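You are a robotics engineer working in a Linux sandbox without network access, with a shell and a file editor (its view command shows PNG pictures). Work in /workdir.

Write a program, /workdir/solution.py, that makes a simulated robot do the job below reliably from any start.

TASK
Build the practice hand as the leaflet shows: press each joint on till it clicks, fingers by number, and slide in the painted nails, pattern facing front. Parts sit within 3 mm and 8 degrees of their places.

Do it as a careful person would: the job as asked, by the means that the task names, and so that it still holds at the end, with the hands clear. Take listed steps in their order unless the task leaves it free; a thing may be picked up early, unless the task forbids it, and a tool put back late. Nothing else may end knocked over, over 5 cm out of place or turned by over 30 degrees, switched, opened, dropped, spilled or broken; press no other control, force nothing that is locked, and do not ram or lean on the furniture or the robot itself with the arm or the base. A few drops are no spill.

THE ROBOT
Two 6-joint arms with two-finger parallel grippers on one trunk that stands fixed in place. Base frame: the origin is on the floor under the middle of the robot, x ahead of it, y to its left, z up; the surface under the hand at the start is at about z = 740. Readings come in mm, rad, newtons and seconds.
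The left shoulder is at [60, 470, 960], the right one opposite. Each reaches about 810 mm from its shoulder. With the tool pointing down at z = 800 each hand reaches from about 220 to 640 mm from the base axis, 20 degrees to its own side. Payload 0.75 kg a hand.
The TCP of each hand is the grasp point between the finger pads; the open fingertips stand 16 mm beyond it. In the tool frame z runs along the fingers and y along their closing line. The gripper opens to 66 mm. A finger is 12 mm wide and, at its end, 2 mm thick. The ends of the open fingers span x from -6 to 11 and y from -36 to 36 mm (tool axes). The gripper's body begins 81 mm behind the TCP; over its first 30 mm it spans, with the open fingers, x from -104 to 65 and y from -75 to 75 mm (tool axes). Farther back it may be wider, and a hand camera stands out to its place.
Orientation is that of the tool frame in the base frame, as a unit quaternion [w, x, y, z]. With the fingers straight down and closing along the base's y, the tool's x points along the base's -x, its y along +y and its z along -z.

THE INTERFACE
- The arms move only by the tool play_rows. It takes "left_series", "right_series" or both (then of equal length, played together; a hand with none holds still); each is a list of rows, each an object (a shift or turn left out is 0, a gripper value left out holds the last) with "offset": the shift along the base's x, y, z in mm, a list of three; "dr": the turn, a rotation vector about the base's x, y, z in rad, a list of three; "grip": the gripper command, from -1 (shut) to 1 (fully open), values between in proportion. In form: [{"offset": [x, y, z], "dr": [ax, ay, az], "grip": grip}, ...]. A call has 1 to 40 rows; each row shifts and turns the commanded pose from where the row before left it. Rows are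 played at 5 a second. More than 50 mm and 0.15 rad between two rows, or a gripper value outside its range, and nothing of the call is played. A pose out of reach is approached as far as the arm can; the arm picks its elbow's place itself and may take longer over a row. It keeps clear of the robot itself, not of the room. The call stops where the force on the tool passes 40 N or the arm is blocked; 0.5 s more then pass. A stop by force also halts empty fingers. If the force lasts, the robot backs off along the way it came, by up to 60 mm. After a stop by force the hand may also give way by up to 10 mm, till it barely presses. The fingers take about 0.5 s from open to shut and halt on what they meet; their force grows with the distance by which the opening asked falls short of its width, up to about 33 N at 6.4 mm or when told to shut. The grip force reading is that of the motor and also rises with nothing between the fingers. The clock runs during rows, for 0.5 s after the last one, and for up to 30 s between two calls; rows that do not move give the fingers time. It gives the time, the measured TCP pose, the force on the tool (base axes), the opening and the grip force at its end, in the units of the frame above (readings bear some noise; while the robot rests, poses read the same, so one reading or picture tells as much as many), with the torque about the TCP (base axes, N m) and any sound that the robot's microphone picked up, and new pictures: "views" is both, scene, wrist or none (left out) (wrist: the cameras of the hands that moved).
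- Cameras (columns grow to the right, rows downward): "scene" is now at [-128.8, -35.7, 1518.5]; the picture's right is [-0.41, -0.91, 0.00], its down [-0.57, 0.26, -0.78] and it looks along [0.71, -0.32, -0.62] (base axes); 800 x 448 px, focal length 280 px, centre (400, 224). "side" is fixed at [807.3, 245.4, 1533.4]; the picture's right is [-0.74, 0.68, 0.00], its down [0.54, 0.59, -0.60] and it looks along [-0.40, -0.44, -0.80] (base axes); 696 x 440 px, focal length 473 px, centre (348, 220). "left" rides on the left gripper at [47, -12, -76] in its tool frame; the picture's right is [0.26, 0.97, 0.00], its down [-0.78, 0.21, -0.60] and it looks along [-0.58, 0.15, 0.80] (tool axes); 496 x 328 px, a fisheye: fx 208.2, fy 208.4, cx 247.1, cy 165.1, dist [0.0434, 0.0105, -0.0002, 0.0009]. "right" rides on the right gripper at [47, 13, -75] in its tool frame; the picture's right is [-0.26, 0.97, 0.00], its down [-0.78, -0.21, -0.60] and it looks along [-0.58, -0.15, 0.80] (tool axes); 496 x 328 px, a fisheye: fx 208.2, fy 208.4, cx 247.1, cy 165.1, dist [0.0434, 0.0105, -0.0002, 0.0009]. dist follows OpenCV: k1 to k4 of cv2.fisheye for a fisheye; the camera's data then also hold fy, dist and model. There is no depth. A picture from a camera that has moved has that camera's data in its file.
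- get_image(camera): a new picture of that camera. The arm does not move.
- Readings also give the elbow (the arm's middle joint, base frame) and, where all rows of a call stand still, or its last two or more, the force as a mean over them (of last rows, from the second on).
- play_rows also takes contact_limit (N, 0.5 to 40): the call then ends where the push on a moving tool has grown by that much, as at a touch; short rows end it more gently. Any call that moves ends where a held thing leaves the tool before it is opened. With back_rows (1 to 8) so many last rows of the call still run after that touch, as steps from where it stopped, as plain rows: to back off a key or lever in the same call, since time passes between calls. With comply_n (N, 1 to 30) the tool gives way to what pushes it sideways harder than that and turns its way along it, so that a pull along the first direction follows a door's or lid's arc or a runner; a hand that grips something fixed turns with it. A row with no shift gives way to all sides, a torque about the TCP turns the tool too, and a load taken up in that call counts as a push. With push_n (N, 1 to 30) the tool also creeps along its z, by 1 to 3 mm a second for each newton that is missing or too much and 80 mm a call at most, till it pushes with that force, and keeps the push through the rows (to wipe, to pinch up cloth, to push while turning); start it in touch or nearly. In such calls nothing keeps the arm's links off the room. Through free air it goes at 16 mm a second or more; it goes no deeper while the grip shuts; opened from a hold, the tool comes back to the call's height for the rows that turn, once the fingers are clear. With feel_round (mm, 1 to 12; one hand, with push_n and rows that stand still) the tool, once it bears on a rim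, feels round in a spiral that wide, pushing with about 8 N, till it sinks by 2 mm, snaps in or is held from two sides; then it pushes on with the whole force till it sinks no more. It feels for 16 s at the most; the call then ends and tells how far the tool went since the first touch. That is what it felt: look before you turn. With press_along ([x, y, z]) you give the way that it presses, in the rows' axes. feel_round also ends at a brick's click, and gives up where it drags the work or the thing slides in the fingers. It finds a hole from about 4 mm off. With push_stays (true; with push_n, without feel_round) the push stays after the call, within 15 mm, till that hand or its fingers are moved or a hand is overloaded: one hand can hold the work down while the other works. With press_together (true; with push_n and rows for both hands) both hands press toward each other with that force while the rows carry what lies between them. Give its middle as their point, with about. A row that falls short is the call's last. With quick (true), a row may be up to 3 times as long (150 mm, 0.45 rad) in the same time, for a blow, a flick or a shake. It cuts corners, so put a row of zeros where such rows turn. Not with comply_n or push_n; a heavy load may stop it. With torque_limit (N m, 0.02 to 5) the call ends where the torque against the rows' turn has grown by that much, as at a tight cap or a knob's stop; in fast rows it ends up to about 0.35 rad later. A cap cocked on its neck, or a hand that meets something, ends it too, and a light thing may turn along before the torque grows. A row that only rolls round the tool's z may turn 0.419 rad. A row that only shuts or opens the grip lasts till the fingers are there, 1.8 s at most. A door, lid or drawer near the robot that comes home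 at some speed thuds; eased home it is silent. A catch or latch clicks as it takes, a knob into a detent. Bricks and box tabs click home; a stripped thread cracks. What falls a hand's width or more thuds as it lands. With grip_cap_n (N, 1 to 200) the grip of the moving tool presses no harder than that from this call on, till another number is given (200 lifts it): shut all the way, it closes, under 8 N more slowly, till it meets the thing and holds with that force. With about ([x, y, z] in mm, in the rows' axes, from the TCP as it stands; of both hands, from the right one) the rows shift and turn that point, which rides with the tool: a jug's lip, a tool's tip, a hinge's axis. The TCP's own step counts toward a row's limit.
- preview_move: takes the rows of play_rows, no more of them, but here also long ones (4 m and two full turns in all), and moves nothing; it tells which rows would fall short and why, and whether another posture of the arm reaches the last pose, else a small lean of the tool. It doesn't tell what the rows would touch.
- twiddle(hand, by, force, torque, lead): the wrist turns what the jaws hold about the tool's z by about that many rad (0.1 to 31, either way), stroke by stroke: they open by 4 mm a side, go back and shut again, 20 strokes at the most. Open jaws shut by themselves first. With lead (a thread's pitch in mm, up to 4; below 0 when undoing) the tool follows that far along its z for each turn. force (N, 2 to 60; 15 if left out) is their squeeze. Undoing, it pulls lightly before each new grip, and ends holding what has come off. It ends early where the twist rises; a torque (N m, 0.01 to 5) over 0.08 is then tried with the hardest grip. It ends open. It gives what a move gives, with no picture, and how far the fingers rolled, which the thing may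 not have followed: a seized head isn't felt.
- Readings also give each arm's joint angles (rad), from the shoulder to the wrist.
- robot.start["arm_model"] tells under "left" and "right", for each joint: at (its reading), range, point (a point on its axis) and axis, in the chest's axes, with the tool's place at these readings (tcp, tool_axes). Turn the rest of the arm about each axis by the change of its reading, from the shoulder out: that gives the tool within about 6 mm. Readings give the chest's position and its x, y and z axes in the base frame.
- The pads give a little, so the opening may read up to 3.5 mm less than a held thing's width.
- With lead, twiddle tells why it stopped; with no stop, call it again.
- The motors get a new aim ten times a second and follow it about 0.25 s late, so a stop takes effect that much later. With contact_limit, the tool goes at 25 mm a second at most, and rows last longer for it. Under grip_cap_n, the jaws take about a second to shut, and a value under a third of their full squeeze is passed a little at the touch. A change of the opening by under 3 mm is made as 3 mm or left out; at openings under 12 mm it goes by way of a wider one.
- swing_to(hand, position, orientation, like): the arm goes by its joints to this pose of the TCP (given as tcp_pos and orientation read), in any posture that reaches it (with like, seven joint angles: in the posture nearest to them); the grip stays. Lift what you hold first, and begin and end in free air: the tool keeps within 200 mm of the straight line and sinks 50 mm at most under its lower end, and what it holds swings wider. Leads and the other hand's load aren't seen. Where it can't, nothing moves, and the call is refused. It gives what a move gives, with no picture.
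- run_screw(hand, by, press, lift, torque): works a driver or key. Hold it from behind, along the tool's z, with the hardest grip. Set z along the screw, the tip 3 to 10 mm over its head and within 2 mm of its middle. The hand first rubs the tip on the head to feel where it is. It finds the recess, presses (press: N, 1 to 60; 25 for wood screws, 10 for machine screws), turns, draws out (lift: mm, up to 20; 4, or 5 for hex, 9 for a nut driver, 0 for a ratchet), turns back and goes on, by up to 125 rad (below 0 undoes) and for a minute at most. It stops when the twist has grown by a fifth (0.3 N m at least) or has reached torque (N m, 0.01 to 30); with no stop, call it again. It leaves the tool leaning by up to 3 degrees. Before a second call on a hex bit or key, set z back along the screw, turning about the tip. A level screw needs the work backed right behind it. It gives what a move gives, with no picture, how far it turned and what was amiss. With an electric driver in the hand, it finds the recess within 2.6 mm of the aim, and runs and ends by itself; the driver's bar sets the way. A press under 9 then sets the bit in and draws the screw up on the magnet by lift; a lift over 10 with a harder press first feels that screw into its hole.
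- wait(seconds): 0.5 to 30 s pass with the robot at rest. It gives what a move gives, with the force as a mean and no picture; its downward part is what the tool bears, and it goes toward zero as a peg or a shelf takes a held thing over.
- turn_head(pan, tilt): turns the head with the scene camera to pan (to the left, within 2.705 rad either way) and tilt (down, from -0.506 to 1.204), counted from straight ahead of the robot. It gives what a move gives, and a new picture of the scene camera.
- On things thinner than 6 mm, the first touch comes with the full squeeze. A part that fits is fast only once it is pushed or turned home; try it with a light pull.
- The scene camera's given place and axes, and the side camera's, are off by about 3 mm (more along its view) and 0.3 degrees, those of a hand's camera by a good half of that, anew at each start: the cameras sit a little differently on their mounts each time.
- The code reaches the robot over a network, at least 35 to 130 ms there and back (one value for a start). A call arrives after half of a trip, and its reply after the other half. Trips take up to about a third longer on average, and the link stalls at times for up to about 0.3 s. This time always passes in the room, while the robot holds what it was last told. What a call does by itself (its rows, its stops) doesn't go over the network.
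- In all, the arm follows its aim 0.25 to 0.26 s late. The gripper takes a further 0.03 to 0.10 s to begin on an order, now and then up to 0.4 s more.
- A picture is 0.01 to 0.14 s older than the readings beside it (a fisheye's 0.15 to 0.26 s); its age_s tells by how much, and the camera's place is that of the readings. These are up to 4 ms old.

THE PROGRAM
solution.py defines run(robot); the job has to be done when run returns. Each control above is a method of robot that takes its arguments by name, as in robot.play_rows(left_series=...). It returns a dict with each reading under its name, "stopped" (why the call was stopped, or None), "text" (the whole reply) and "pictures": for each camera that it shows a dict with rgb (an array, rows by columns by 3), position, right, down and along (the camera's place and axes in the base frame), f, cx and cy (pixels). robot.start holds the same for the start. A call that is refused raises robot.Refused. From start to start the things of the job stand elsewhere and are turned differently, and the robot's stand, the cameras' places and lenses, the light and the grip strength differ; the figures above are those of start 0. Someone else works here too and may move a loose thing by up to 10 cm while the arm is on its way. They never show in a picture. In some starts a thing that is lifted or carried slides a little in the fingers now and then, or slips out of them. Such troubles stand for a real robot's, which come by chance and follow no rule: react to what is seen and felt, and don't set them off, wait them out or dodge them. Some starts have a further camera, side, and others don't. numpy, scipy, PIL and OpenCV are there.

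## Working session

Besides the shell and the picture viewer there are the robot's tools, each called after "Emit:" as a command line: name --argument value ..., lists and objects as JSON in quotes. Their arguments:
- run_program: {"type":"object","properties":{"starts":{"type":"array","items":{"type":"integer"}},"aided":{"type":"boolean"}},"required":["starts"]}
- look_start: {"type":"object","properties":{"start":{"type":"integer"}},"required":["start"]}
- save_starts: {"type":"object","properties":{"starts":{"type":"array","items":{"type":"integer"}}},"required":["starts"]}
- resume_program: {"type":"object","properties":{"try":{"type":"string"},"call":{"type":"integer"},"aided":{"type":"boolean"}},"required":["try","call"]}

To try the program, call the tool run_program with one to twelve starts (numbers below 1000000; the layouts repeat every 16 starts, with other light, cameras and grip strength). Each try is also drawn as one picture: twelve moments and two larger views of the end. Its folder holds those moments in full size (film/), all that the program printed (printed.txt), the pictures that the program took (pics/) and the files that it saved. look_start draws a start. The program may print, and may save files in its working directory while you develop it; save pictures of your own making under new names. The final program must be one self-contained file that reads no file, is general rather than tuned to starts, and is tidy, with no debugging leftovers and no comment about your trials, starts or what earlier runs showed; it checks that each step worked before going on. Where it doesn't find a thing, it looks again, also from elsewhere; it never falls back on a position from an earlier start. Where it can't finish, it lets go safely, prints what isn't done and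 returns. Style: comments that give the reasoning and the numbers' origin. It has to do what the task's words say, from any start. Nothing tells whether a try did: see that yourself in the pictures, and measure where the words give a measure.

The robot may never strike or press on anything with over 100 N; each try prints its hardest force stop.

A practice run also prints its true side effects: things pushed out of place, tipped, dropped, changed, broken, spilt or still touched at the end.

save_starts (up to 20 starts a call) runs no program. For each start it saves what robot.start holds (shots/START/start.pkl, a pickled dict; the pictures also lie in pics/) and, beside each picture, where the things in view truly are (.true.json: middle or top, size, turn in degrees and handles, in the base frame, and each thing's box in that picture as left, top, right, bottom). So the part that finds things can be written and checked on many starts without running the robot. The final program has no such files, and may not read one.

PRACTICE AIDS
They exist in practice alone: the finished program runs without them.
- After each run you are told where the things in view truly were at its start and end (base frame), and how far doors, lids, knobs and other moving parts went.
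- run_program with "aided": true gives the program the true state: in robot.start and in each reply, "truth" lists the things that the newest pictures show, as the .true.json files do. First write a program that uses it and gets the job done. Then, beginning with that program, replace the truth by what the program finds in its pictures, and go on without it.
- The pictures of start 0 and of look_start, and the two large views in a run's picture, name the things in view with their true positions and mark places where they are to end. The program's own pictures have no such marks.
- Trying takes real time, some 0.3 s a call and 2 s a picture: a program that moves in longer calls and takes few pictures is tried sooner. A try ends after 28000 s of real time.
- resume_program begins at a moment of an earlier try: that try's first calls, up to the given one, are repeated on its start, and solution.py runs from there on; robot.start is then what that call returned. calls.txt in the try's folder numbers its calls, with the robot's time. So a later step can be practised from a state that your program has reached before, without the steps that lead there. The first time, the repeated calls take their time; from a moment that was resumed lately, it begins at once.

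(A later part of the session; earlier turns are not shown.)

```bash
cd /workdir; mkdir -p tools v; cat > tools/summ.py <<'E'
import json,glob,pickle,sys
for s in range(16):
    d=pickle.load(open(f'shots/{s}/start.pkl','rb'))
    th={}
    for f in glob.glob(f'shots/{s}/pics/*.true.json'):
        for t in json.load(open(f))['things']:
            th[(t['name'],tuple(t['centre']))]=t
    print('==',s,list(d['pictures']),d['left_tcp_pos'],d['right_tcp_pos'],d['head pan, tilt'],d['pictures']['scene']['position'], d['chest position'])
    for k in sorted(th):
        t=th[k]; print('   ',t['name'],t['centre'],t['size'],t['yaw'],t['tilt'],t['foot_top_z'],{a:b for a,b in t.items() if a not in('name','centre','size','yaw','tilt','foot_top_z','box')})
E
python3 tools/summ.py
```

```text
== 0 ['scene', 'right', 'left', 'side'] [351.5, 21.1, 960.0] [329.6, -257.9, 1082.0] [-0.428, 0.672] [-128.8  -35.7 1518.5] [0.1, 0.1, 959.8]
    painted nail [605.0, -328.0, 769.0] [12.0, 2.0, 38.0] -90.0 0 [750.0, 788.0] {}
    painted nail [605.0, -288.0, 769.0] [12.0, 2.0, 38.0] -90.0 0 [750.0, 788.0] {}
    painted nail [605.0, -248.0, 769.0] [12.0, 2.0, 38.0] -90.0 0 [750.0, 788.0] {}
    practice finger [475.0, -368.0, 779.0] [18.0, 17.0, 62.0] -90.0 0 [748.0, 810.0] {}
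    practice finger [475.0, -288.0, 770.0] [18.0, 17.0, 44.0] -90.0 0 [748.0, 792.0] {}
    practice finger [475.0, -248.0, 776.0] [18.0, 17.0, 57.0] -90.0 0 [748.0, 805.0] {}
    practice finger [475.0, -208.0, 774.0] [18.0, 17.0, 53.0] -90.0 0 [748.0, 801.0] {}
    practice fingertip [525.0, -239.0, 757.0] [19.0, 17.0, 36.0] -41.0 91 [748.0, 766.0] {}
    practice fingertip [525.0, -183.0, 757.0] [19.0, 17.0, 36.0] 160.0 91 [748.0, 766.0] {}
    practice fingertip [538.0, -288.0, 766.0] [19.0, 17.0, 36.0] -90.0 0 [748.0, 784.0] {}
    practice fingertip [548.0, -343.0, 757.0] [19.0, 17.0, 36.0] -176.0 90 [748.0, 766.0] {}
    practice fingertip [663.0, -341.0, 750.0] [19.0, 17.0, 36.0] 109.0 116 [735.0, 766.0] {}
    practice palm [588.0, 88.0, 795.0] [135.0, 37.0, 94.0] -90.0 0 [748.0, 842.0] {}
    practice stand [543.0, -98.0, 778.0] [116.0, 116.0, 60.0] -90.0 0 [748.0, 808.0] {}
    practice thumb [471.0, -427.0, 748.0] [18.0, 17.0, 37.0] 135.0 91 [739.0, 757.0] {}
    wrist cuff [501.0, 26.0, 759.0] [57.0, 42.0, 22.0] 29.0 0 [748.0, 770.0] {}
== 1 ['scene', 'right', 'left', 'side'] [274.1, 92.3, 1071.8] [372.9, -188.0, 1012.8] [-0.192, 1.044] [-141.4  -12.8 1489.8] [0.0, 0.1, 959.9]
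    painted nail [605.0, -318.0, 769.0] [12.0, 2.0, 38.0] -90.0 0 [750.0, 788.0] {}
    painted nail [605.0, -278.0, 769.0] [12.0, 2.0, 38.0] -90.0 0 [750.0, 788.0] {}
    painted nail [605.0, -238.0, 769.0] [12.0, 2.0, 38.0] -90.0 0 [750.0, 788.0] {}
    painted nail [605.0, -198.0, 769.0] [12.0, 2.0, 38.0] -90.0 0 [750.0, 788.0] {}
    painted nail [605.0, -158.0, 769.0] [12.0, 2.0, 38.0] -90.0 0 [750.0, 788.0] {}
    practice finger [475.0, -318.0, 779.0] [18.0, 17.0, 62.0] -90.0 0 [748.0, 810.0] {}
    practice finger [475.0, -238.0, 770.0] [18.0, 17.0, 44.0] -90.0 0 [748.0, 792.0] {}
    practice finger [475.0, -198.0, 776.0] [18.0, 17.0, 57.0] -90.0 0 [748.0, 805.0] {}
    practice finger [475.0, -158.0, 774.0] [18.0, 17.0, 53.0] -90.0 0 [748.0, 801.0] {}
    practice fingertip [488.0, -408.0, 749.0] [19.0, 17.0, 36.0] 53.0 91 [740.0, 758.0] {}
    practice fingertip [518.0, -160.0, 757.0] [19.0, 17.0, 36.0] -141.0 91 [748.0, 766.0] {}
    practice fingertip [563.0, -163.0, 757.0] [19.0, 17.0, 36.0] -52.0 91 [748.0, 766.0] {}
    practice fingertip [566.0, -203.0, 757.0] [19.0, 17.0, 36.0] 164.0 91 [748.0, 766.0] {}
    practice palm [588.0, 138.0, 795.0] [135.0, 37.0, 94.0] -90.0 0 [748.0, 842.0] {}
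    practice thumb [401.0, -277.0, 748.0] [18.0, 17.0, 37.0] 45.0 91 [739.0, 757.0] {}
    wrist cuff [487.0, 82.0, 759.0] [57.0, 42.0, 22.0] 69.0 0 [748.0, 770.0] {}
== 2 ['scene', 'right', 'left', 'side'] [348.0, 57.2, 1005.8] [345.2, -236.2, 1085.5] [-0.054, 0.723] [-123.    -4.7 1514.3] [-0.1, -0.2, 959.9]
    painted nail [605.0, -158.0, 769.0] [12.0, 2.0, 38.0] -90.0 0 [750.0, 788.0] {}
    practice finger [475.0, -318.0, 779.0] [18.0, 17.0, 62.0] -90.0 0 [748.0, 810.0] {}
    practice finger [475.0, -238.0, 770.0] [18.0, 17.0, 44.0] -90.0 0 [748.0, 792.0] {}
    practice finger [475.0, -198.0, 776.0] [18.0, 17.0, 57.0] -90.0 0 [748.0, 805.0] {}
    practice finger [475.0, -158.0, 774.0] [18.0, 17.0, 53.0] -90.0 0 [748.0, 801.0] {}
    practice fingertip [494.0, -278.0, 757.0] [19.0, 17.0, 36.0] -83.0 90 [748.0, 766.0] {}
    practice fingertip [550.0, -209.0, 757.0] [19.0, 17.0, 36.0] -94.0 90 [748.0, 765.0] {}
    practice fingertip [557.0, -147.0, 757.0] [19.0, 17.0, 36.0] -33.0 91 [748.0, 766.0] {}
    practice fingertip [590.0, 37.0, 757.0] [19.0, 17.0, 36.0] 157.0 91 [748.0, 766.0] {}
    practice fingertip [696.0, -211.0, 749.0] [19.0, 17.0, 36.0] 82.0 91 [740.0, 758.0] {}
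    practice palm [588.0, 138.0, 795.0] [135.0, 37.0, 94.0] -90.0 0 [748.0, 842.0] {}
    practice stand [543.0, -48.0, 778.0] [116.0, 116.0, 60.0] -90.0 0 [748.0, 808.0] {}
    practice thumb [412.0, -299.0, 748.0] [18.0, 17.0, 37.0] 60.0 91 [739.0, 757.0] {}
    practice work board [543.0, -48.0, 753.0] [600.0, 210.0, 26.0] -90.0 0 [740.0, 766.0] {}
    wrist cuff [476.0, 90.0, 759.0] [57.0, 42.0, 22.0] -68.0 0 [748.0, 770.0] {}
== 3 ['scene', 'right', 'left', 'side'] [335.3, 112.5, 1041.7] [422.1, -261.3, 998.2] [-0.192, 0.716] [-124.3  -16.1 1514.7] [0.2, 0.0, 959.8]
    painted nail [605.0, -318.0, 769.0] [12.0, 2.0, 38.0] -90.0 0 [750.0, 788.0] {}
    painted nail [605.0, -278.0, 769.0] [12.0, 2.0, 38.0] -90.0 0 [750.0, 788.0] {}
    painted nail [605.0, -238.0, 769.0] [12.0, 2.0, 38.0] -90.0 0 [750.0, 788.0] {}
    painted nail [605.0, -198.0, 769.0] [12.0, 2.0, 38.0] -90.0 0 [750.0, 788.0] {}
    painted nail [605.0, -158.0, 769.0] [12.0, 2.0, 38.0] -90.0 0 [750.0, 788.0] {}
    practice finger [475.0, -318.0, 779.0] [18.0, 17.0, 62.0] -90.0 0 [748.0, 810.0] {}
    practice finger [475.0, -238.0, 770.0] [18.0, 17.0, 44.0] -90.0 0 [748.0, 792.0] {}
    practice finger [475.0, -198.0, 776.0] [18.0, 17.0, 57.0] -90.0 0 [748.0, 805.0] {}
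    practice finger [475.0, -158.0, 774.0] [18.0, 17.0, 53.0] -90.0 0 [748.0, 801.0] {}
    practice fingertip [498.0, 69.0, 757.0] [19.0, 17.0, 36.0] 136.0 91 [748.0, 766.0] {}
    practice fingertip [521.0, -152.0, 757.0] [19.0, 17.0, 36.0] 119.0 91 [748.0, 766.0] {}
    practice fingertip [573.0, -160.0, 757.0] [19.0, 17.0, 36.0] 34.0 91 [748.0, 766.0] {}
    practice fingertip [681.0, -308.0, 749.0] [19.0, 17.0, 36.0] -135.0 91 [740.0, 758.0] {}
    practice palm [588.0, 138.0, 795.0] [135.0, 37.0, 94.0] -90.0 0 [748.0, 842.0] {}
    practice thumb [470.0, -382.0, 748.0] [18.0, 17.0, 37.0] -41.0 91 [739.0, 757.0] {}
    wrist cuff [488.0, 122.0, 759.0] [57.0, 42.0, 22.0] -90.0 0 [748.0, 770.0] {}
== 4 ['scene', 'right', 'left', 'side'] [348.0, 52.9, 960.8] [367.1, -198.3, 1002.1] [0.124, 1.063] [-142.     8.1 1488.5] [0.0, 0.0, 959.9]
    painted nail [605.0, -318.0, 769.0] [12.0, 2.0, 38.0] -90.0 0 [750.0, 788.0] {}
    painted nail [605.0, -278.0, 769.0] [12.0, 2.0, 38.0] -90.0 0 [750.0, 788.0] {}
    painted nail [605.0, -238.0, 769.0] [12.0, 2.0, 38.0] -90.0 0 [750.0, 788.0] {}
    painted nail [605.0, -198.0, 769.0] [12.0, 2.0, 38.0] -90.0 0 [750.0, 788.0] {}
    painted nail [605.0, -158.0, 769.0] [12.0, 2.0, 38.0] -90.0 0 [750.0, 788.0] {}
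    practice finger [457.0, -321.0, 756.0] [18.0, 17.0, 62.0] -19.0 90 [748.0, 765.0] {}
    practice finger [475.0, -238.0, 770.0] [18.0, 17.0, 44.0] -90.0 0 [748.0, 792.0] {}
    practice finger [475.0, -198.0, 776.0] [18.0, 17.0, 57.0] -90.0 0 [748.0, 805.0] {}
    practice finger [475.0, -158.0, 774.0] [18.0, 17.0, 53.0] -90.0 0 [748.0, 801.0] {}
    practice fingertip [538.0, -238.0, 766.0] [19.0, 17.0, 36.0] -90.0 0 [748.0, 784.0] {}
    practice fingertip [538.0, -158.0, 766.0] [19.0, 17.0, 36.0] -90.0 0 [748.0, 784.0] {}
    practice fingertip [573.0, -209.0, 757.0] [19.0, 17.0, 36.0] -146.0 91 [748.0, 766.0] {}
    practice fingertip [678.0, -248.0, 749.0] [19.0, 17.0, 36.0] 14.0 91 [740.0, 758.0] {}
    practice palm [588.0, 138.0, 795.0] [135.0, 37.0, 94.0] -90.0 0 [748.0, 842.0] {}
    practice thumb [377.0, -273.0, 748.0] [18.0, 17.0, 37.0] -173.0 91 [739.0, 757.0] {}
    wrist cuff [499.0, 63.0, 759.0] [57.0, 42.0, 22.0] 16.0 0 [748.0, 770.0] {}
== 5 ['scene', 'right', 'left', 'side'] [285.4, 48.1, 1048.8] [358.6, -214.2, 990.7] [-0.391, 1.031] [-144.4  -25.7 1490.5] [0.0, 0.1, 960.0]
    painted nail [605.0, -318.0, 769.0] [12.0, 2.0, 38.0] -90.0 0 [750.0, 788.0] {}
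    painted nail [605.0, -278.0, 769.0] [12.0, 2.0, 38.0] -90.0 0 [750.0, 788.0] {}
    painted nail [605.0, -238.0, 769.0] [12.0, 2.0, 38.0] -90.0 0 [750.0, 788.0] {}
    painted nail [605.0, -198.0, 769.0] [12.0, 2.0, 38.0] -90.0 0 [750.0, 788.0] {}
    painted nail [605.0, -158.0, 769.0] [12.0, 2.0, 38.0] -90.0 0 [750.0, 788.0] {}
    practice finger [475.0, -318.0, 779.0] [18.0, 17.0, 62.0] -90.0 0 [748.0, 810.0] {}
    practice finger [475.0, -238.0, 770.0] [18.0, 17.0, 44.0] -90.0 0 [748.0, 792.0] {}
    practice finger [475.0, -198.0, 776.0] [18.0, 17.0, 57.0] -90.0 0 [748.0, 805.0] {}
    practice finger [475.0, -158.0, 774.0] [18.0, 17.0, 53.0] -90.0 0 [748.0, 801.0] {}
    practice fingertip [513.0, -378.0, 749.0] [19.0, 17.0, 36.0] -39.0 91 [740.0, 758.0] {}
    practice fingertip [538.0, -238.0, 766.0] [19.0, 17.0, 36.0] -90.0 0 [748.0, 784.0] {}
    practice fingertip [572.0, -202.0, 757.0] [19.0, 17.0, 36.0] -49.0 91 [748.0, 766.0] {}
    practice fingertip [633.0, -223.0, 757.0] [19.0, 17.0, 36.0] -10.0 91 [748.0, 766.0] {}
    practice palm [588.0, 138.0, 795.0] [135.0, 37.0, 94.0] -90.0 0 [748.0, 842.0] {}
    practice thumb [409.0, -309.0, 748.0] [18.0, 17.0, 37.0] 82.0 91 [739.0, 757.0] {}
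    wrist cuff [477.0, 77.0, 759.0] [57.0, 42.0, 22.0] 119.0 0 [748.0, 770.0] {}
== 6 ['scene', 'right', 'left', 'side'] [279.8, 72.9, 1050.4] [364.4, -202.9, 1000.9] [-0.414, 0.969] [-141.5  -28.7 1495. ] [0.1, -0.2, 959.9]
    painted nail [605.0, -318.0, 769.0] [12.0, 2.0, 38.0] -90.0 0 [750.0, 788.0] {}
    painted nail [605.0, -278.0, 769.0] [12.0, 2.0, 38.0] -90.0 0 [750.0, 788.0] {}
    painted nail [605.0, -238.0, 769.0] [12.0, 2.0, 38.0] -90.0 0 [750.0, 788.0] {}
    painted nail [605.0, -198.0, 769.0] [12.0, 2.0, 38.0] -90.0 0 [750.0, 788.0] {}
    painted nail [605.0, -158.0, 769.0] [12.0, 2.0, 38.0] -90.0 0 [750.0, 788.0] {}
    practice finger [475.0, -318.0, 779.0] [18.0, 17.0, 62.0] -90.0 0 [748.0, 810.0] {}
    practice finger [475.0, -238.0, 770.0] [18.0, 17.0, 44.0] -90.0 0 [748.0, 792.0] {}
    practice finger [475.0, -198.0, 776.0] [18.0, 17.0, 57.0] -90.0 0 [748.0, 805.0] {}
    practice finger [475.0, -158.0, 774.0] [18.0, 17.0, 53.0] -90.0 0 [748.0, 801.0] {}
    practice fingertip [459.0, -47.0, 757.0] [19.0, 17.0, 36.0] 97.0 91 [748.0, 766.0] {}
    practice fingertip [518.0, -130.0, 757.0] [19.0, 17.0, 36.0] 180.0 91 [748.0, 766.0] {}
    practice fingertip [629.0, -181.0, 757.0] [19.0, 17.0, 36.0] -15.0 91 [748.0, 766.0] {}
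    practice fingertip [636.0, -271.0, 757.0] [19.0, 17.0, 36.0] -141.0 91 [748.0, 766.0] {}
    practice palm [588.0, 138.0, 795.0] [135.0, 37.0, 94.0] -90.0 0 [748.0, 842.0] {}
    practice thumb [398.0, -291.0, 748.0] [18.0, 17.0, 37.0] -13.0 91 [739.0, 757.0] {}
    wrist cuff [476.0, 83.0, 759.0] [57.0, 42.0, 22.0] 138.0 0 [748.0, 770.0] {}
== 7 ['scene', 'right', 'left', 'side'] [400.0, 118.0, 961.4] [350.1, -228.7, 1052.5] [-0.133, 0.756] [-125.1  -10.9 1511.5] [0.1, 0.0, 960.1]
    painted nail [605.0, -318.0, 769.0] [12.0, 2.0, 38.0] -90.0 0 [750.0, 788.0] {}
    painted nail [605.0, -278.0, 769.0] [12.0, 2.0, 38.0] -90.0 0 [750.0, 788.0] {}
    painted nail [605.0, -198.0, 769.0] [12.0, 2.0, 38.0] -90.0 0 [750.0, 788.0] {}
    painted nail [605.0, -158.0, 769.0] [12.0, 2.0, 38.0] -90.0 0 [750.0, 788.0] {}
    practice finger [475.0, -318.0, 779.0] [18.0, 17.0, 62.0] -90.0 0 [748.0, 810.0] {}
    practice finger [475.0, -238.0, 770.0] [18.0, 17.0, 44.0] -90.0 0 [748.0, 792.0] {}
    practice finger [475.0, -198.0, 776.0] [18.0, 17.0, 57.0] -90.0 0 [748.0, 805.0] {}
    practice finger [475.0, -158.0, 774.0] [18.0, 17.0, 53.0] -90.0 0 [748.0, 801.0] {}
    practice fingertip [458.0, -105.0, 757.0] [19.0, 17.0, 36.0] -143.0 91 [748.0, 766.0] {}
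    practice fingertip [518.0, -237.0, 757.0] [19.0, 17.0, 36.0] 42.0 91 [748.0, 766.0] {}
    practice fingertip [575.0, -327.0, 757.0] [19.0, 17.0, 36.0] -40.0 91 [748.0, 766.0] {}
    practice fingertip [638.0, -193.0, 757.0] [19.0, 17.0, 36.0] 164.0 91 [748.0, 766.0] {}
    practice fingertip [712.0, -326.0, 749.0] [19.0, 17.0, 36.0] -70.0 91 [740.0, 758.0] {}
    practice palm [588.0, 138.0, 795.0] [135.0, 37.0, 94.0] -90.0 0 [748.0, 842.0] {}
    practice thumb [424.0, -317.0, 751.0] [18.0, 17.0, 37.0] -132.0 107 [734.0, 767.0] {}
    wrist cuff [462.0, 126.0, 759.0] [57.0, 42.0, 22.0] 112.0 0 [748.0, 770.0] {}
== 8 ['scene', 'right', 'left', 'side'] [268.1, 109.6, 1069.7] [359.0, -212.7, 1044.1] [0.152, 0.784] [-126.5   12.2 1509.2] [-0.3, 0.1, 960.1]
    painted nail [605.0, -318.0, 769.0] [12.0, 2.0, 38.0] -90.0 0 [750.0, 788.0] {}
    painted nail [605.0, -278.0, 769.0] [12.0, 2.0, 38.0] -90.0 0 [750.0, 788.0] {}
    painted nail [605.0, -238.0, 769.0] [12.0, 2.0, 38.0] -90.0 0 [750.0, 788.0] {}
    painted nail [605.0, -198.0, 769.0] [12.0, 2.0, 38.0] -90.0 0 [750.0, 788.0] {}
    painted nail [605.0, -158.0, 769.0] [12.0, 2.0, 38.0] -90.0 0 [750.0, 788.0] {}
    practice finger [475.0, -318.0, 779.0] [18.0, 17.0, 62.0] -90.0 0 [748.0, 810.0] {}
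    practice finger [475.0, -238.0, 770.0] [18.0, 17.0, 44.0] -90.0 0 [748.0, 792.0] {}
    practice finger [475.0, -198.0, 776.0] [18.0, 17.0, 57.0] -90.0 0 [748.0, 805.0] {}
    practice finger [475.0, -158.0, 774.0] [18.0, 17.0, 53.0] -90.0 0 [748.0, 801.0] {}
    practice fingertip [518.0, 50.0, 757.0] [19.0, 17.0, 36.0] 162.0 91 [748.0, 766.0] {}
    practice fingertip [560.0, -162.0, 757.0] [19.0, 17.0, 36.0] 41.0 91 [748.0, 766.0] {}
    practice fingertip [581.0, -202.0, 757.0] [19.0, 17.0, 36.0] 1.0 91 [748.0, 766.0] {}
    practice fingertip [688.0, -198.0, 749.0] [19.0, 17.0, 36.0] -179.0 91 [740.0, 758.0] {}
    practice palm [588.0, 138.0, 795.0] [135.0, 37.0, 94.0] -90.0 0 [748.0, 842.0] {}
    practice thumb [458.0, -363.0, 748.0] [18.0, 17.0, 37.0] 130.0 91 [739.0, 757.0] {}
    wrist cuff [485.0, 155.0, 759.0] [57.0, 42.0, 22.0] 166.0 0 [748.0, 770.0] {}
== 9 ['scene', 'right', 'left', 'side'] [279.2, 75.6, 1067.5] [304.0, -180.7, 1072.5] [0.007, 0.915] [-1.323e+02  6.000e-01  1.499e+03] [0.1, -0.1, 960.1]
    painted nail [605.0, -318.0, 769.0] [12.0, 2.0, 38.0] -90.0 0 [750.0, 788.0] {}
    painted nail [605.0, -278.0, 769.0] [12.0, 2.0, 38.0] -90.0 0 [750.0, 788.0] {}
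    painted nail [605.0, -238.0, 769.0] [12.0, 2.0, 38.0] -90.0 0 [750.0, 788.0] {}
    painted nail [605.0, -198.0, 769.0] [12.0, 2.0, 38.0] -90.0 0 [750.0, 788.0] {}
    painted nail [605.0, -158.0, 769.0] [12.0, 2.0, 38.0] -90.0 0 [750.0, 788.0] {}
    practice finger [475.0, -318.0, 779.0] [18.0, 17.0, 62.0] -90.0 0 [748.0, 810.0] {}
    practice finger [475.0, -238.0, 770.0] [18.0, 17.0, 44.0] -90.0 0 [748.0, 792.0] {}
    practice finger [475.0, -198.0, 776.0] [18.0, 17.0, 57.0] -90.0 0 [748.0, 805.0] {}
    practice finger [475.0, -158.0, 774.0] [18.0, 17.0, 53.0] -90.0 0 [748.0, 801.0] {}
    practice fingertip [504.0, -388.0, 749.0] [19.0, 17.0, 36.0] 74.0 90 [738.0, 761.0] {}
    practice fingertip [538.0, -238.0, 766.0] [19.0, 17.0, 36.0] -90.0 0 [748.0, 784.0] {}
    practice fingertip [559.0, -176.0, 757.0] [19.0, 17.0, 36.0] -170.0 91 [748.0, 766.0] {}
    practice fingertip [583.0, 41.0, 757.0] [19.0, 17.0, 36.0] 43.0 91 [748.0, 766.0] {}
    practice palm [588.0, 138.0, 795.0] [135.0, 37.0, 94.0] -90.0 0 [748.0, 842.0] {}
    practice thumb [407.0, -312.0, 748.0] [18.0, 17.0, 37.0] 5.0 91 [739.0, 757.0] {}
    wrist cuff [488.0, 122.0, 759.0] [57.0, 42.0, 22.0] -90.0 0 [748.0, 770.0] {}
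== 10 ['scene', 'right', 'left', 'side'] [281.5, 66.5, 1058.4] [371.0, -191.9, 1011.5] [-0.25, 0.607] [-121.6  -21.8 1524.1] [-0.1, 0.0, 960.1]
    painted nail [605.0, -318.0, 769.0] [12.0, 2.0, 38.0] -90.0 0 [750.0, 788.0] {}
    painted nail [605.0, -278.0, 769.0] [12.0, 2.0, 38.0] -90.0 0 [750.0, 788.0] {}
    painted nail [605.0, -238.0, 769.0] [12.0, 2.0, 38.0] -90.0 0 [750.0, 788.0] {}
    painted nail [605.0, -198.0, 769.0] [12.0, 2.0, 38.0] -90.0 0 [750.0, 788.0] {}
    painted nail [605.0, -158.0, 769.0] [12.0, 2.0, 38.0] -90.0 0 [750.0, 788.0] {}
    practice finger [475.0, -318.0, 779.0] [18.0, 17.0, 62.0] -90.0 0 [748.0, 810.0] {}
    practice finger [475.0, -238.0, 770.0] [18.0, 17.0, 44.0] -90.0 0 [748.0, 792.0] {}
    practice finger [475.0, -198.0, 776.0] [18.0, 17.0, 57.0] -90.0 0 [748.0, 805.0] {}
    practice finger [490.0, -144.0, 756.0] [18.0, 17.0, 53.0] -10.0 91 [748.0, 765.0] {}
    practice fingertip [521.0, -239.0, 757.0] [19.0, 17.0, 36.0] -179.0 91 [748.0, 766.0] {}
    practice fingertip [524.0, 87.0, 757.0] [19.0, 17.0, 36.0] 36.0 91 [748.0, 766.0] {}
    practice fingertip [574.0, -212.0, 757.0] [19.0, 17.0, 36.0] -170.0 91 [748.0, 766.0] {}
    practice fingertip [704.0, -342.0, 749.0] [19.0, 17.0, 36.0] 162.0 91 [740.0, 758.0] {}
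    practice palm [588.0, 138.0, 795.0] [135.0, 37.0, 94.0] -90.0 0 [748.0, 842.0] {}
    practice thumb [447.0, -274.0, 756.0] [18.0, 17.0, 37.0] -79.0 91 [747.0, 765.0] {}
    wrist cuff [482.0, 153.0, 759.0] [57.0, 42.0, 22.0] -77.0 0 [748.0, 770.0] {}
== 11 ['scene', 'right', 'left', 'side'] [345.7, 73.9, 1006.0] [322.8, -143.4, 1037.0] [-0.318, 0.66] [-124.9  -27.  1519.5] [0.1, -0.1, 959.8]
    painted nail [605.0, -278.0, 769.0] [12.0, 2.0, 38.0] -90.0 0 [750.0, 788.0] {}
    painted nail [605.0, -238.0, 769.0] [12.0, 2.0, 38.0] -90.0 0 [750.0, 788.0] {}
    painted nail [605.0, -198.0, 769.0] [12.0, 2.0, 38.0] -90.0 0 [750.0, 788.0] {}
    painted nail [605.0, -158.0, 769.0] [12.0, 2.0, 38.0] -90.0 0 [750.0, 788.0] {}
    practice finger [473.0, -143.0, 756.0] [18.0, 17.0, 53.0] -116.0 91 [748.0, 765.0] {}
    practice finger [475.0, -318.0, 779.0] [18.0, 17.0, 62.0] -90.0 0 [748.0, 810.0] {}
    practice finger [475.0, -238.0, 770.0] [18.0, 17.0, 44.0] -90.0 0 [748.0, 792.0] {}
    practice finger [475.0, -198.0, 776.0] [18.0, 17.0, 57.0] -90.0 0 [748.0, 805.0] {}
    practice fingertip [558.0, -173.0, 757.0] [19.0, 17.0, 36.0] -139.0 91 [748.0, 766.0] {}
    practice fingertip [562.0, -257.0, 757.0] [19.0, 17.0, 36.0] 33.0 91 [748.0, 766.0] {}
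    practice fingertip [565.0, 48.0, 757.0] [19.0, 17.0, 36.0] -12.0 91 [748.0, 766.0] {}
    practice fingertip [600.0, -378.0, 749.0] [19.0, 17.0, 36.0] 92.0 90 [740.0, 757.0] {}
    practice fingertip [712.0, -267.0, 749.0] [19.0, 17.0, 36.0] 118.0 91 [740.0, 758.0] {}
    practice palm [588.0, 138.0, 795.0] [135.0, 37.0, 94.0] -90.0 0 [748.0, 842.0] {}
    practice thumb [429.0, -290.0, 749.0] [18.0, 17.0, 37.0] 178.0 91 [738.0, 760.0] {}
    wrist cuff [479.0, 76.0, 759.0] [57.0, 42.0, 22.0] -52.0 0 [748.0, 770.0] {}
== 12 ['scene', 'right', 'left', 'side'] [348.3, 53.7, 960.4] [392.8, -260.1, 1048.6] [-0.079, 0.735] [-123.8   -6.6 1513.1] [0.0, -0.2, 959.9]
    painted nail [605.0, -318.0, 769.0] [12.0, 2.0, 38.0] -90.0 0 [750.0, 788.0] {}
    painted nail [605.0, -278.0, 769.0] [12.0, 2.0, 38.0] -90.0 0 [750.0, 788.0] {}
    painted nail [605.0, -238.0, 769.0] [12.0, 2.0, 38.0] -90.0 0 [750.0, 788.0] {}
    painted nail [605.0, -198.0, 769.0] [12.0, 2.0, 38.0] -90.0 0 [750.0, 788.0] {}
    painted nail [605.0, -158.0, 769.0] [12.0, 2.0, 38.0] -90.0 0 [750.0, 788.0] {}
    practice finger [461.0, -338.0, 756.0] [18.0, 17.0, 62.0] 89.0 90 [748.0, 765.0] {}
    practice finger [475.0, -238.0, 770.0] [18.0, 17.0, 44.0] -90.0 0 [748.0, 792.0] {}
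    practice finger [475.0, -198.0, 776.0] [18.0, 17.0, 57.0] -90.0 0 [748.0, 805.0] {}
    practice finger [475.0, -158.0, 774.0] [18.0, 17.0, 53.0] -90.0 0 [748.0, 801.0] {}
    practice fingertip [538.0, -198.0, 766.0] [19.0, 17.0, 36.0] -90.0 0 [748.0, 784.0] {}
    practice fingertip [550.0, -231.0, 757.0] [19.0, 17.0, 36.0] -128.0 91 [748.0, 766.0] {}
    practice fingertip [616.0, -347.0, 757.0] [19.0, 17.0, 36.0] 96.0 91 [748.0, 766.0] {}
    practice fingertip [636.0, -182.0, 757.0] [19.0, 17.0, 36.0] -111.0 91 [748.0, 766.0] {}
    practice palm [588.0, 138.0, 795.0] [135.0, 37.0, 94.0] -90.0 0 [748.0, 842.0] {}
    practice thumb [475.0, -293.0, 756.0] [18.0, 17.0, 37.0] 84.0 91 [747.0, 765.0] {}
    wrist cuff [512.0, 74.0, 759.0] [57.0, 42.0, 22.0] -131.0 0 [748.0, 770.0] {}
== 13 ['scene', 'right', 'left', 'side'] [346.8, 65.8, 961.3] [307.1, -175.2, 1058.4] [0.246, 0.778] [-127.8   19.8 1509.7] [-0.1, 0.1, 960.0]
    painted nail [605.0, -278.0, 769.0] [12.0, 2.0, 38.0] -90.0 0 [750.0, 788.0] {}
    painted nail [605.0, -238.0, 769.0] [12.0, 2.0, 38.0] -90.0 0 [750.0, 788.0] {}
    painted nail [605.0, -198.0, 769.0] [12.0, 2.0, 38.0] -90.0 0 [750.0, 788.0] {}
    painted nail [605.0, -158.0, 769.0] [12.0, 2.0, 38.0] -90.0 0 [750.0, 788.0] {}
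    practice finger [475.0, -318.0, 779.0] [18.0, 17.0, 62.0] -90.0 0 [748.0, 810.0] {}
    practice finger [475.0, -238.0, 770.0] [18.0, 17.0, 44.0] -90.0 0 [748.0, 792.0] {}
    practice finger [475.0, -198.0, 776.0] [18.0, 17.0, 57.0] -90.0 0 [748.0, 805.0] {}
    practice finger [475.0, -158.0, 774.0] [18.0, 17.0, 53.0] -90.0 0 [748.0, 801.0] {}
    practice fingertip [538.0, -198.0, 766.0] [19.0, 17.0, 36.0] -90.0 0 [748.0, 784.0] {}
    practice fingertip [575.0, -326.0, 757.0] [19.0, 17.0, 36.0] -95.0 91 [748.0, 766.0] {}
    practice fingertip [578.0, -193.0, 757.0] [19.0, 17.0, 36.0] -6.0 91 [748.0, 766.0] {}
    practice fingertip [583.0, 44.0, 757.0] [19.0, 17.0, 36.0] 179.0 91 [748.0, 766.0] {}
    practice fingertip [737.0, -288.0, 749.0] [19.0, 17.0, 36.0] 59.0 91 [740.0, 758.0] {}
    practice palm [588.0, 138.0, 795.0] [135.0, 37.0, 94.0] -90.0 0 [748.0, 842.0] {}
    practice thumb [375.0, -262.0, 748.0] [18.0, 17.0, 37.0] -107.0 91 [739.0, 757.0] {}
    wrist cuff [485.0, 53.0, 759.0] [57.0, 42.0, 22.0] 8.0 0 [748.0, 770.0] {}
== 14 ['scene', 'right', 'left', 'side'] [331.7, 122.1, 1029.4] [400.5, -269.7, 1039.9] [-0.005, 0.967] [-1.3520e+02 -3.0000e-01  1.4951e+03] [-0.1, -0.0, 959.9]
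    painted nail [605.0, -318.0, 769.0] [12.0, 2.0, 38.0] -90.0 0 [750.0, 788.0] {}
    painted nail [605.0, -278.0, 769.0] [12.0, 2.0, 38.0] -90.0 0 [750.0, 788.0] {}
    painted nail [605.0, -238.0, 769.0] [12.0, 2.0, 38.0] -90.0 0 [750.0, 788.0] {}
    painted nail [605.0, -198.0, 769.0] [12.0, 2.0, 38.0] -90.0 0 [750.0, 788.0] {}
    painted nail [605.0, -158.0, 769.0] [12.0, 2.0, 38.0] -90.0 0 [750.0, 788.0] {}
    practice finger [475.0, -318.0, 779.0] [18.0, 17.0, 62.0] -90.0 0 [748.0, 810.0] {}
    practice finger [475.0, -238.0, 770.0] [18.0, 17.0, 44.0] -90.0 0 [748.0, 792.0] {}
    practice finger [481.0, -183.0, 756.0] [18.0, 17.0, 57.0] -112.0 91 [748.0, 765.0] {}
    practice finger [486.0, -137.0, 756.0] [18.0, 17.0, 53.0] -161.0 91 [748.0, 765.0] {}
    practice fingertip [541.0, -135.0, 757.0] [19.0, 17.0, 36.0] -149.0 91 [748.0, 766.0] {}
    practice fingertip [577.0, -201.0, 757.0] [19.0, 17.0, 36.0] 21.0 91 [748.0, 766.0] {}
    practice fingertip [580.0, -130.0, 757.0] [19.0, 17.0, 36.0] 111.0 91 [748.0, 766.0] {}
    practice fingertip [667.0, -162.0, 749.0] [19.0, 17.0, 36.0] -174.0 91 [740.0, 758.0] {}
    practice palm [588.0, 138.0, 795.0] [135.0, 37.0, 94.0] -90.0 0 [748.0, 842.0] {}
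    practice thumb [394.0, -260.0, 748.0] [18.0, 17.0, 37.0] 101.0 91 [739.0, 757.0] {}
    wrist cuff [507.0, 111.0, 759.0] [57.0, 42.0, 22.0] 70.0 0 [748.0, 770.0] {}
== 15 ['scene', 'right', 'left', 'side'] [388.6, 151.9, 962.6] [363.3, -204.8, 994.6] [-0.082, 0.691] [-122.    -7.  1516.9] [-0.0, -0.0, 960.2]
    painted nail [605.0, -318.0, 769.0] [12.0, 2.0, 38.0] -90.0 0 [750.0, 788.0] {}
    painted nail [605.0, -278.0, 769.0] [12.0, 2.0, 38.0] -90.0 0 [750.0, 788.0] {}
    painted nail [605.0, -238.0, 769.0] [12.0, 2.0, 38.0] -90.0 0 [750.0, 788.0] {}
    painted nail [605.0, -198.0, 769.0] [12.0, 2.0, 38.0] -90.0 0 [750.0, 788.0] {}
    painted nail [605.0, -158.0, 769.0] [12.0, 2.0, 38.0] -90.0 0 [750.0, 788.0] {}
    practice finger [461.0, -145.0, 756.0] [18.0, 17.0, 53.0] -90.0 91 [748.0, 765.0] {}
    practice finger [475.0, -318.0, 779.0] [18.0, 17.0, 62.0] -90.0 0 [748.0, 810.0] {}
    practice finger [475.0, -238.0, 770.0] [18.0, 17.0, 44.0] -90.0 0 [748.0, 792.0] {}
    practice finger [475.0, -198.0, 776.0] [18.0, 17.0, 57.0] -90.0 0 [748.0, 805.0] {}
    practice fingertip [462.0, -103.0, 757.0] [19.0, 17.0, 36.0] -78.0 91 [748.0, 766.0] {}
    practice fingertip [512.0, -200.0, 757.0] [19.0, 17.0, 36.0] 18.0 91 [748.0, 766.0] {}
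    practice fingertip [546.0, -218.0, 757.0] [19.0, 17.0, 36.0] -123.0 91 [748.0, 766.0] {}
    practice fingertip [727.0, -335.0, 749.0] [19.0, 17.0, 36.0] 45.0 91 [740.0, 758.0] {}
    practice palm [588.0, 138.0, 795.0] [135.0, 37.0, 94.0] -90.0 0 [748.0, 842.0] {}
    practice thumb [420.0, -285.0, 748.0] [18.0, 17.0, 37.0] 25.0 91 [739.0, 757.0] {}
    wrist cuff [487.0, 151.0, 759.0] [57.0, 42.0, 22.0] 82.0 0 [748.0, 770.0] {}
```

```bash
cd /workdir; cat > tools/mont.py <<'E'
import sys,cv2,numpy as np
def mont(files,out,cols=2,scale=1.0,crop=None,label=True):
    ims=[]
    for f in files:
        im=cv2.imread(f) if isinstance(f,str) else f
        if crop: im=im[crop[1]:crop[3],crop[0]:crop[2]]
        im=cv2.resize(im,None,fx=scale,fy=scale,interpolation=cv2.INTER_CUBIC)
        if label and isinstance(f,str): cv2.putText(im,f[-28:],(2,12),0,0.4,(0,255,255),1)
        ims.append(im)
    h=max(i.shape[0] for i in ims);w=max(i.shape[1] for i in ims)
    rows=(len(ims)+cols-1)//cols
    M=np.zeros((rows*h,cols*w,3),np.uint8)
    for k,i in enumerate(ims): M[k//cols*h:k//cols*h+i.shape[0],k%cols*w:k%cols*w+i.shape[1]]=i
    cv2.imwrite(out,M)
if __name__=='__main__':
    import argparse
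    p=argparse.ArgumentParser();p.add_argument('out');p.add_argument('files',nargs='+');p.add_argument('-c',type=int,default=2);p.add_argument('-s',type=float,default=1);p.add_argument('--crop',type=int,nargs=4)
    a=p.parse_args();mont(a.files,a.out,a.c,a.s,a.crop)
E
python3 tools/mont.py v/a.png shots/{0,1,2,3}/pics/000_left.png -c 2 -s 2; python3 tools/mont.py v/b.png shots/{0,1,2,3}/pics/000_right.png -c 2 -s 2;  python3 tools/mont.py v/c.png shots/{0,1,2,3}/pics/000_scene.png -c 2 -s 1.2; python3 tools/mont.py v/d.png shots/{0,1,2,3}/pics/000_side.png -c 2 -s 1.3
```

```text
(no output)
```

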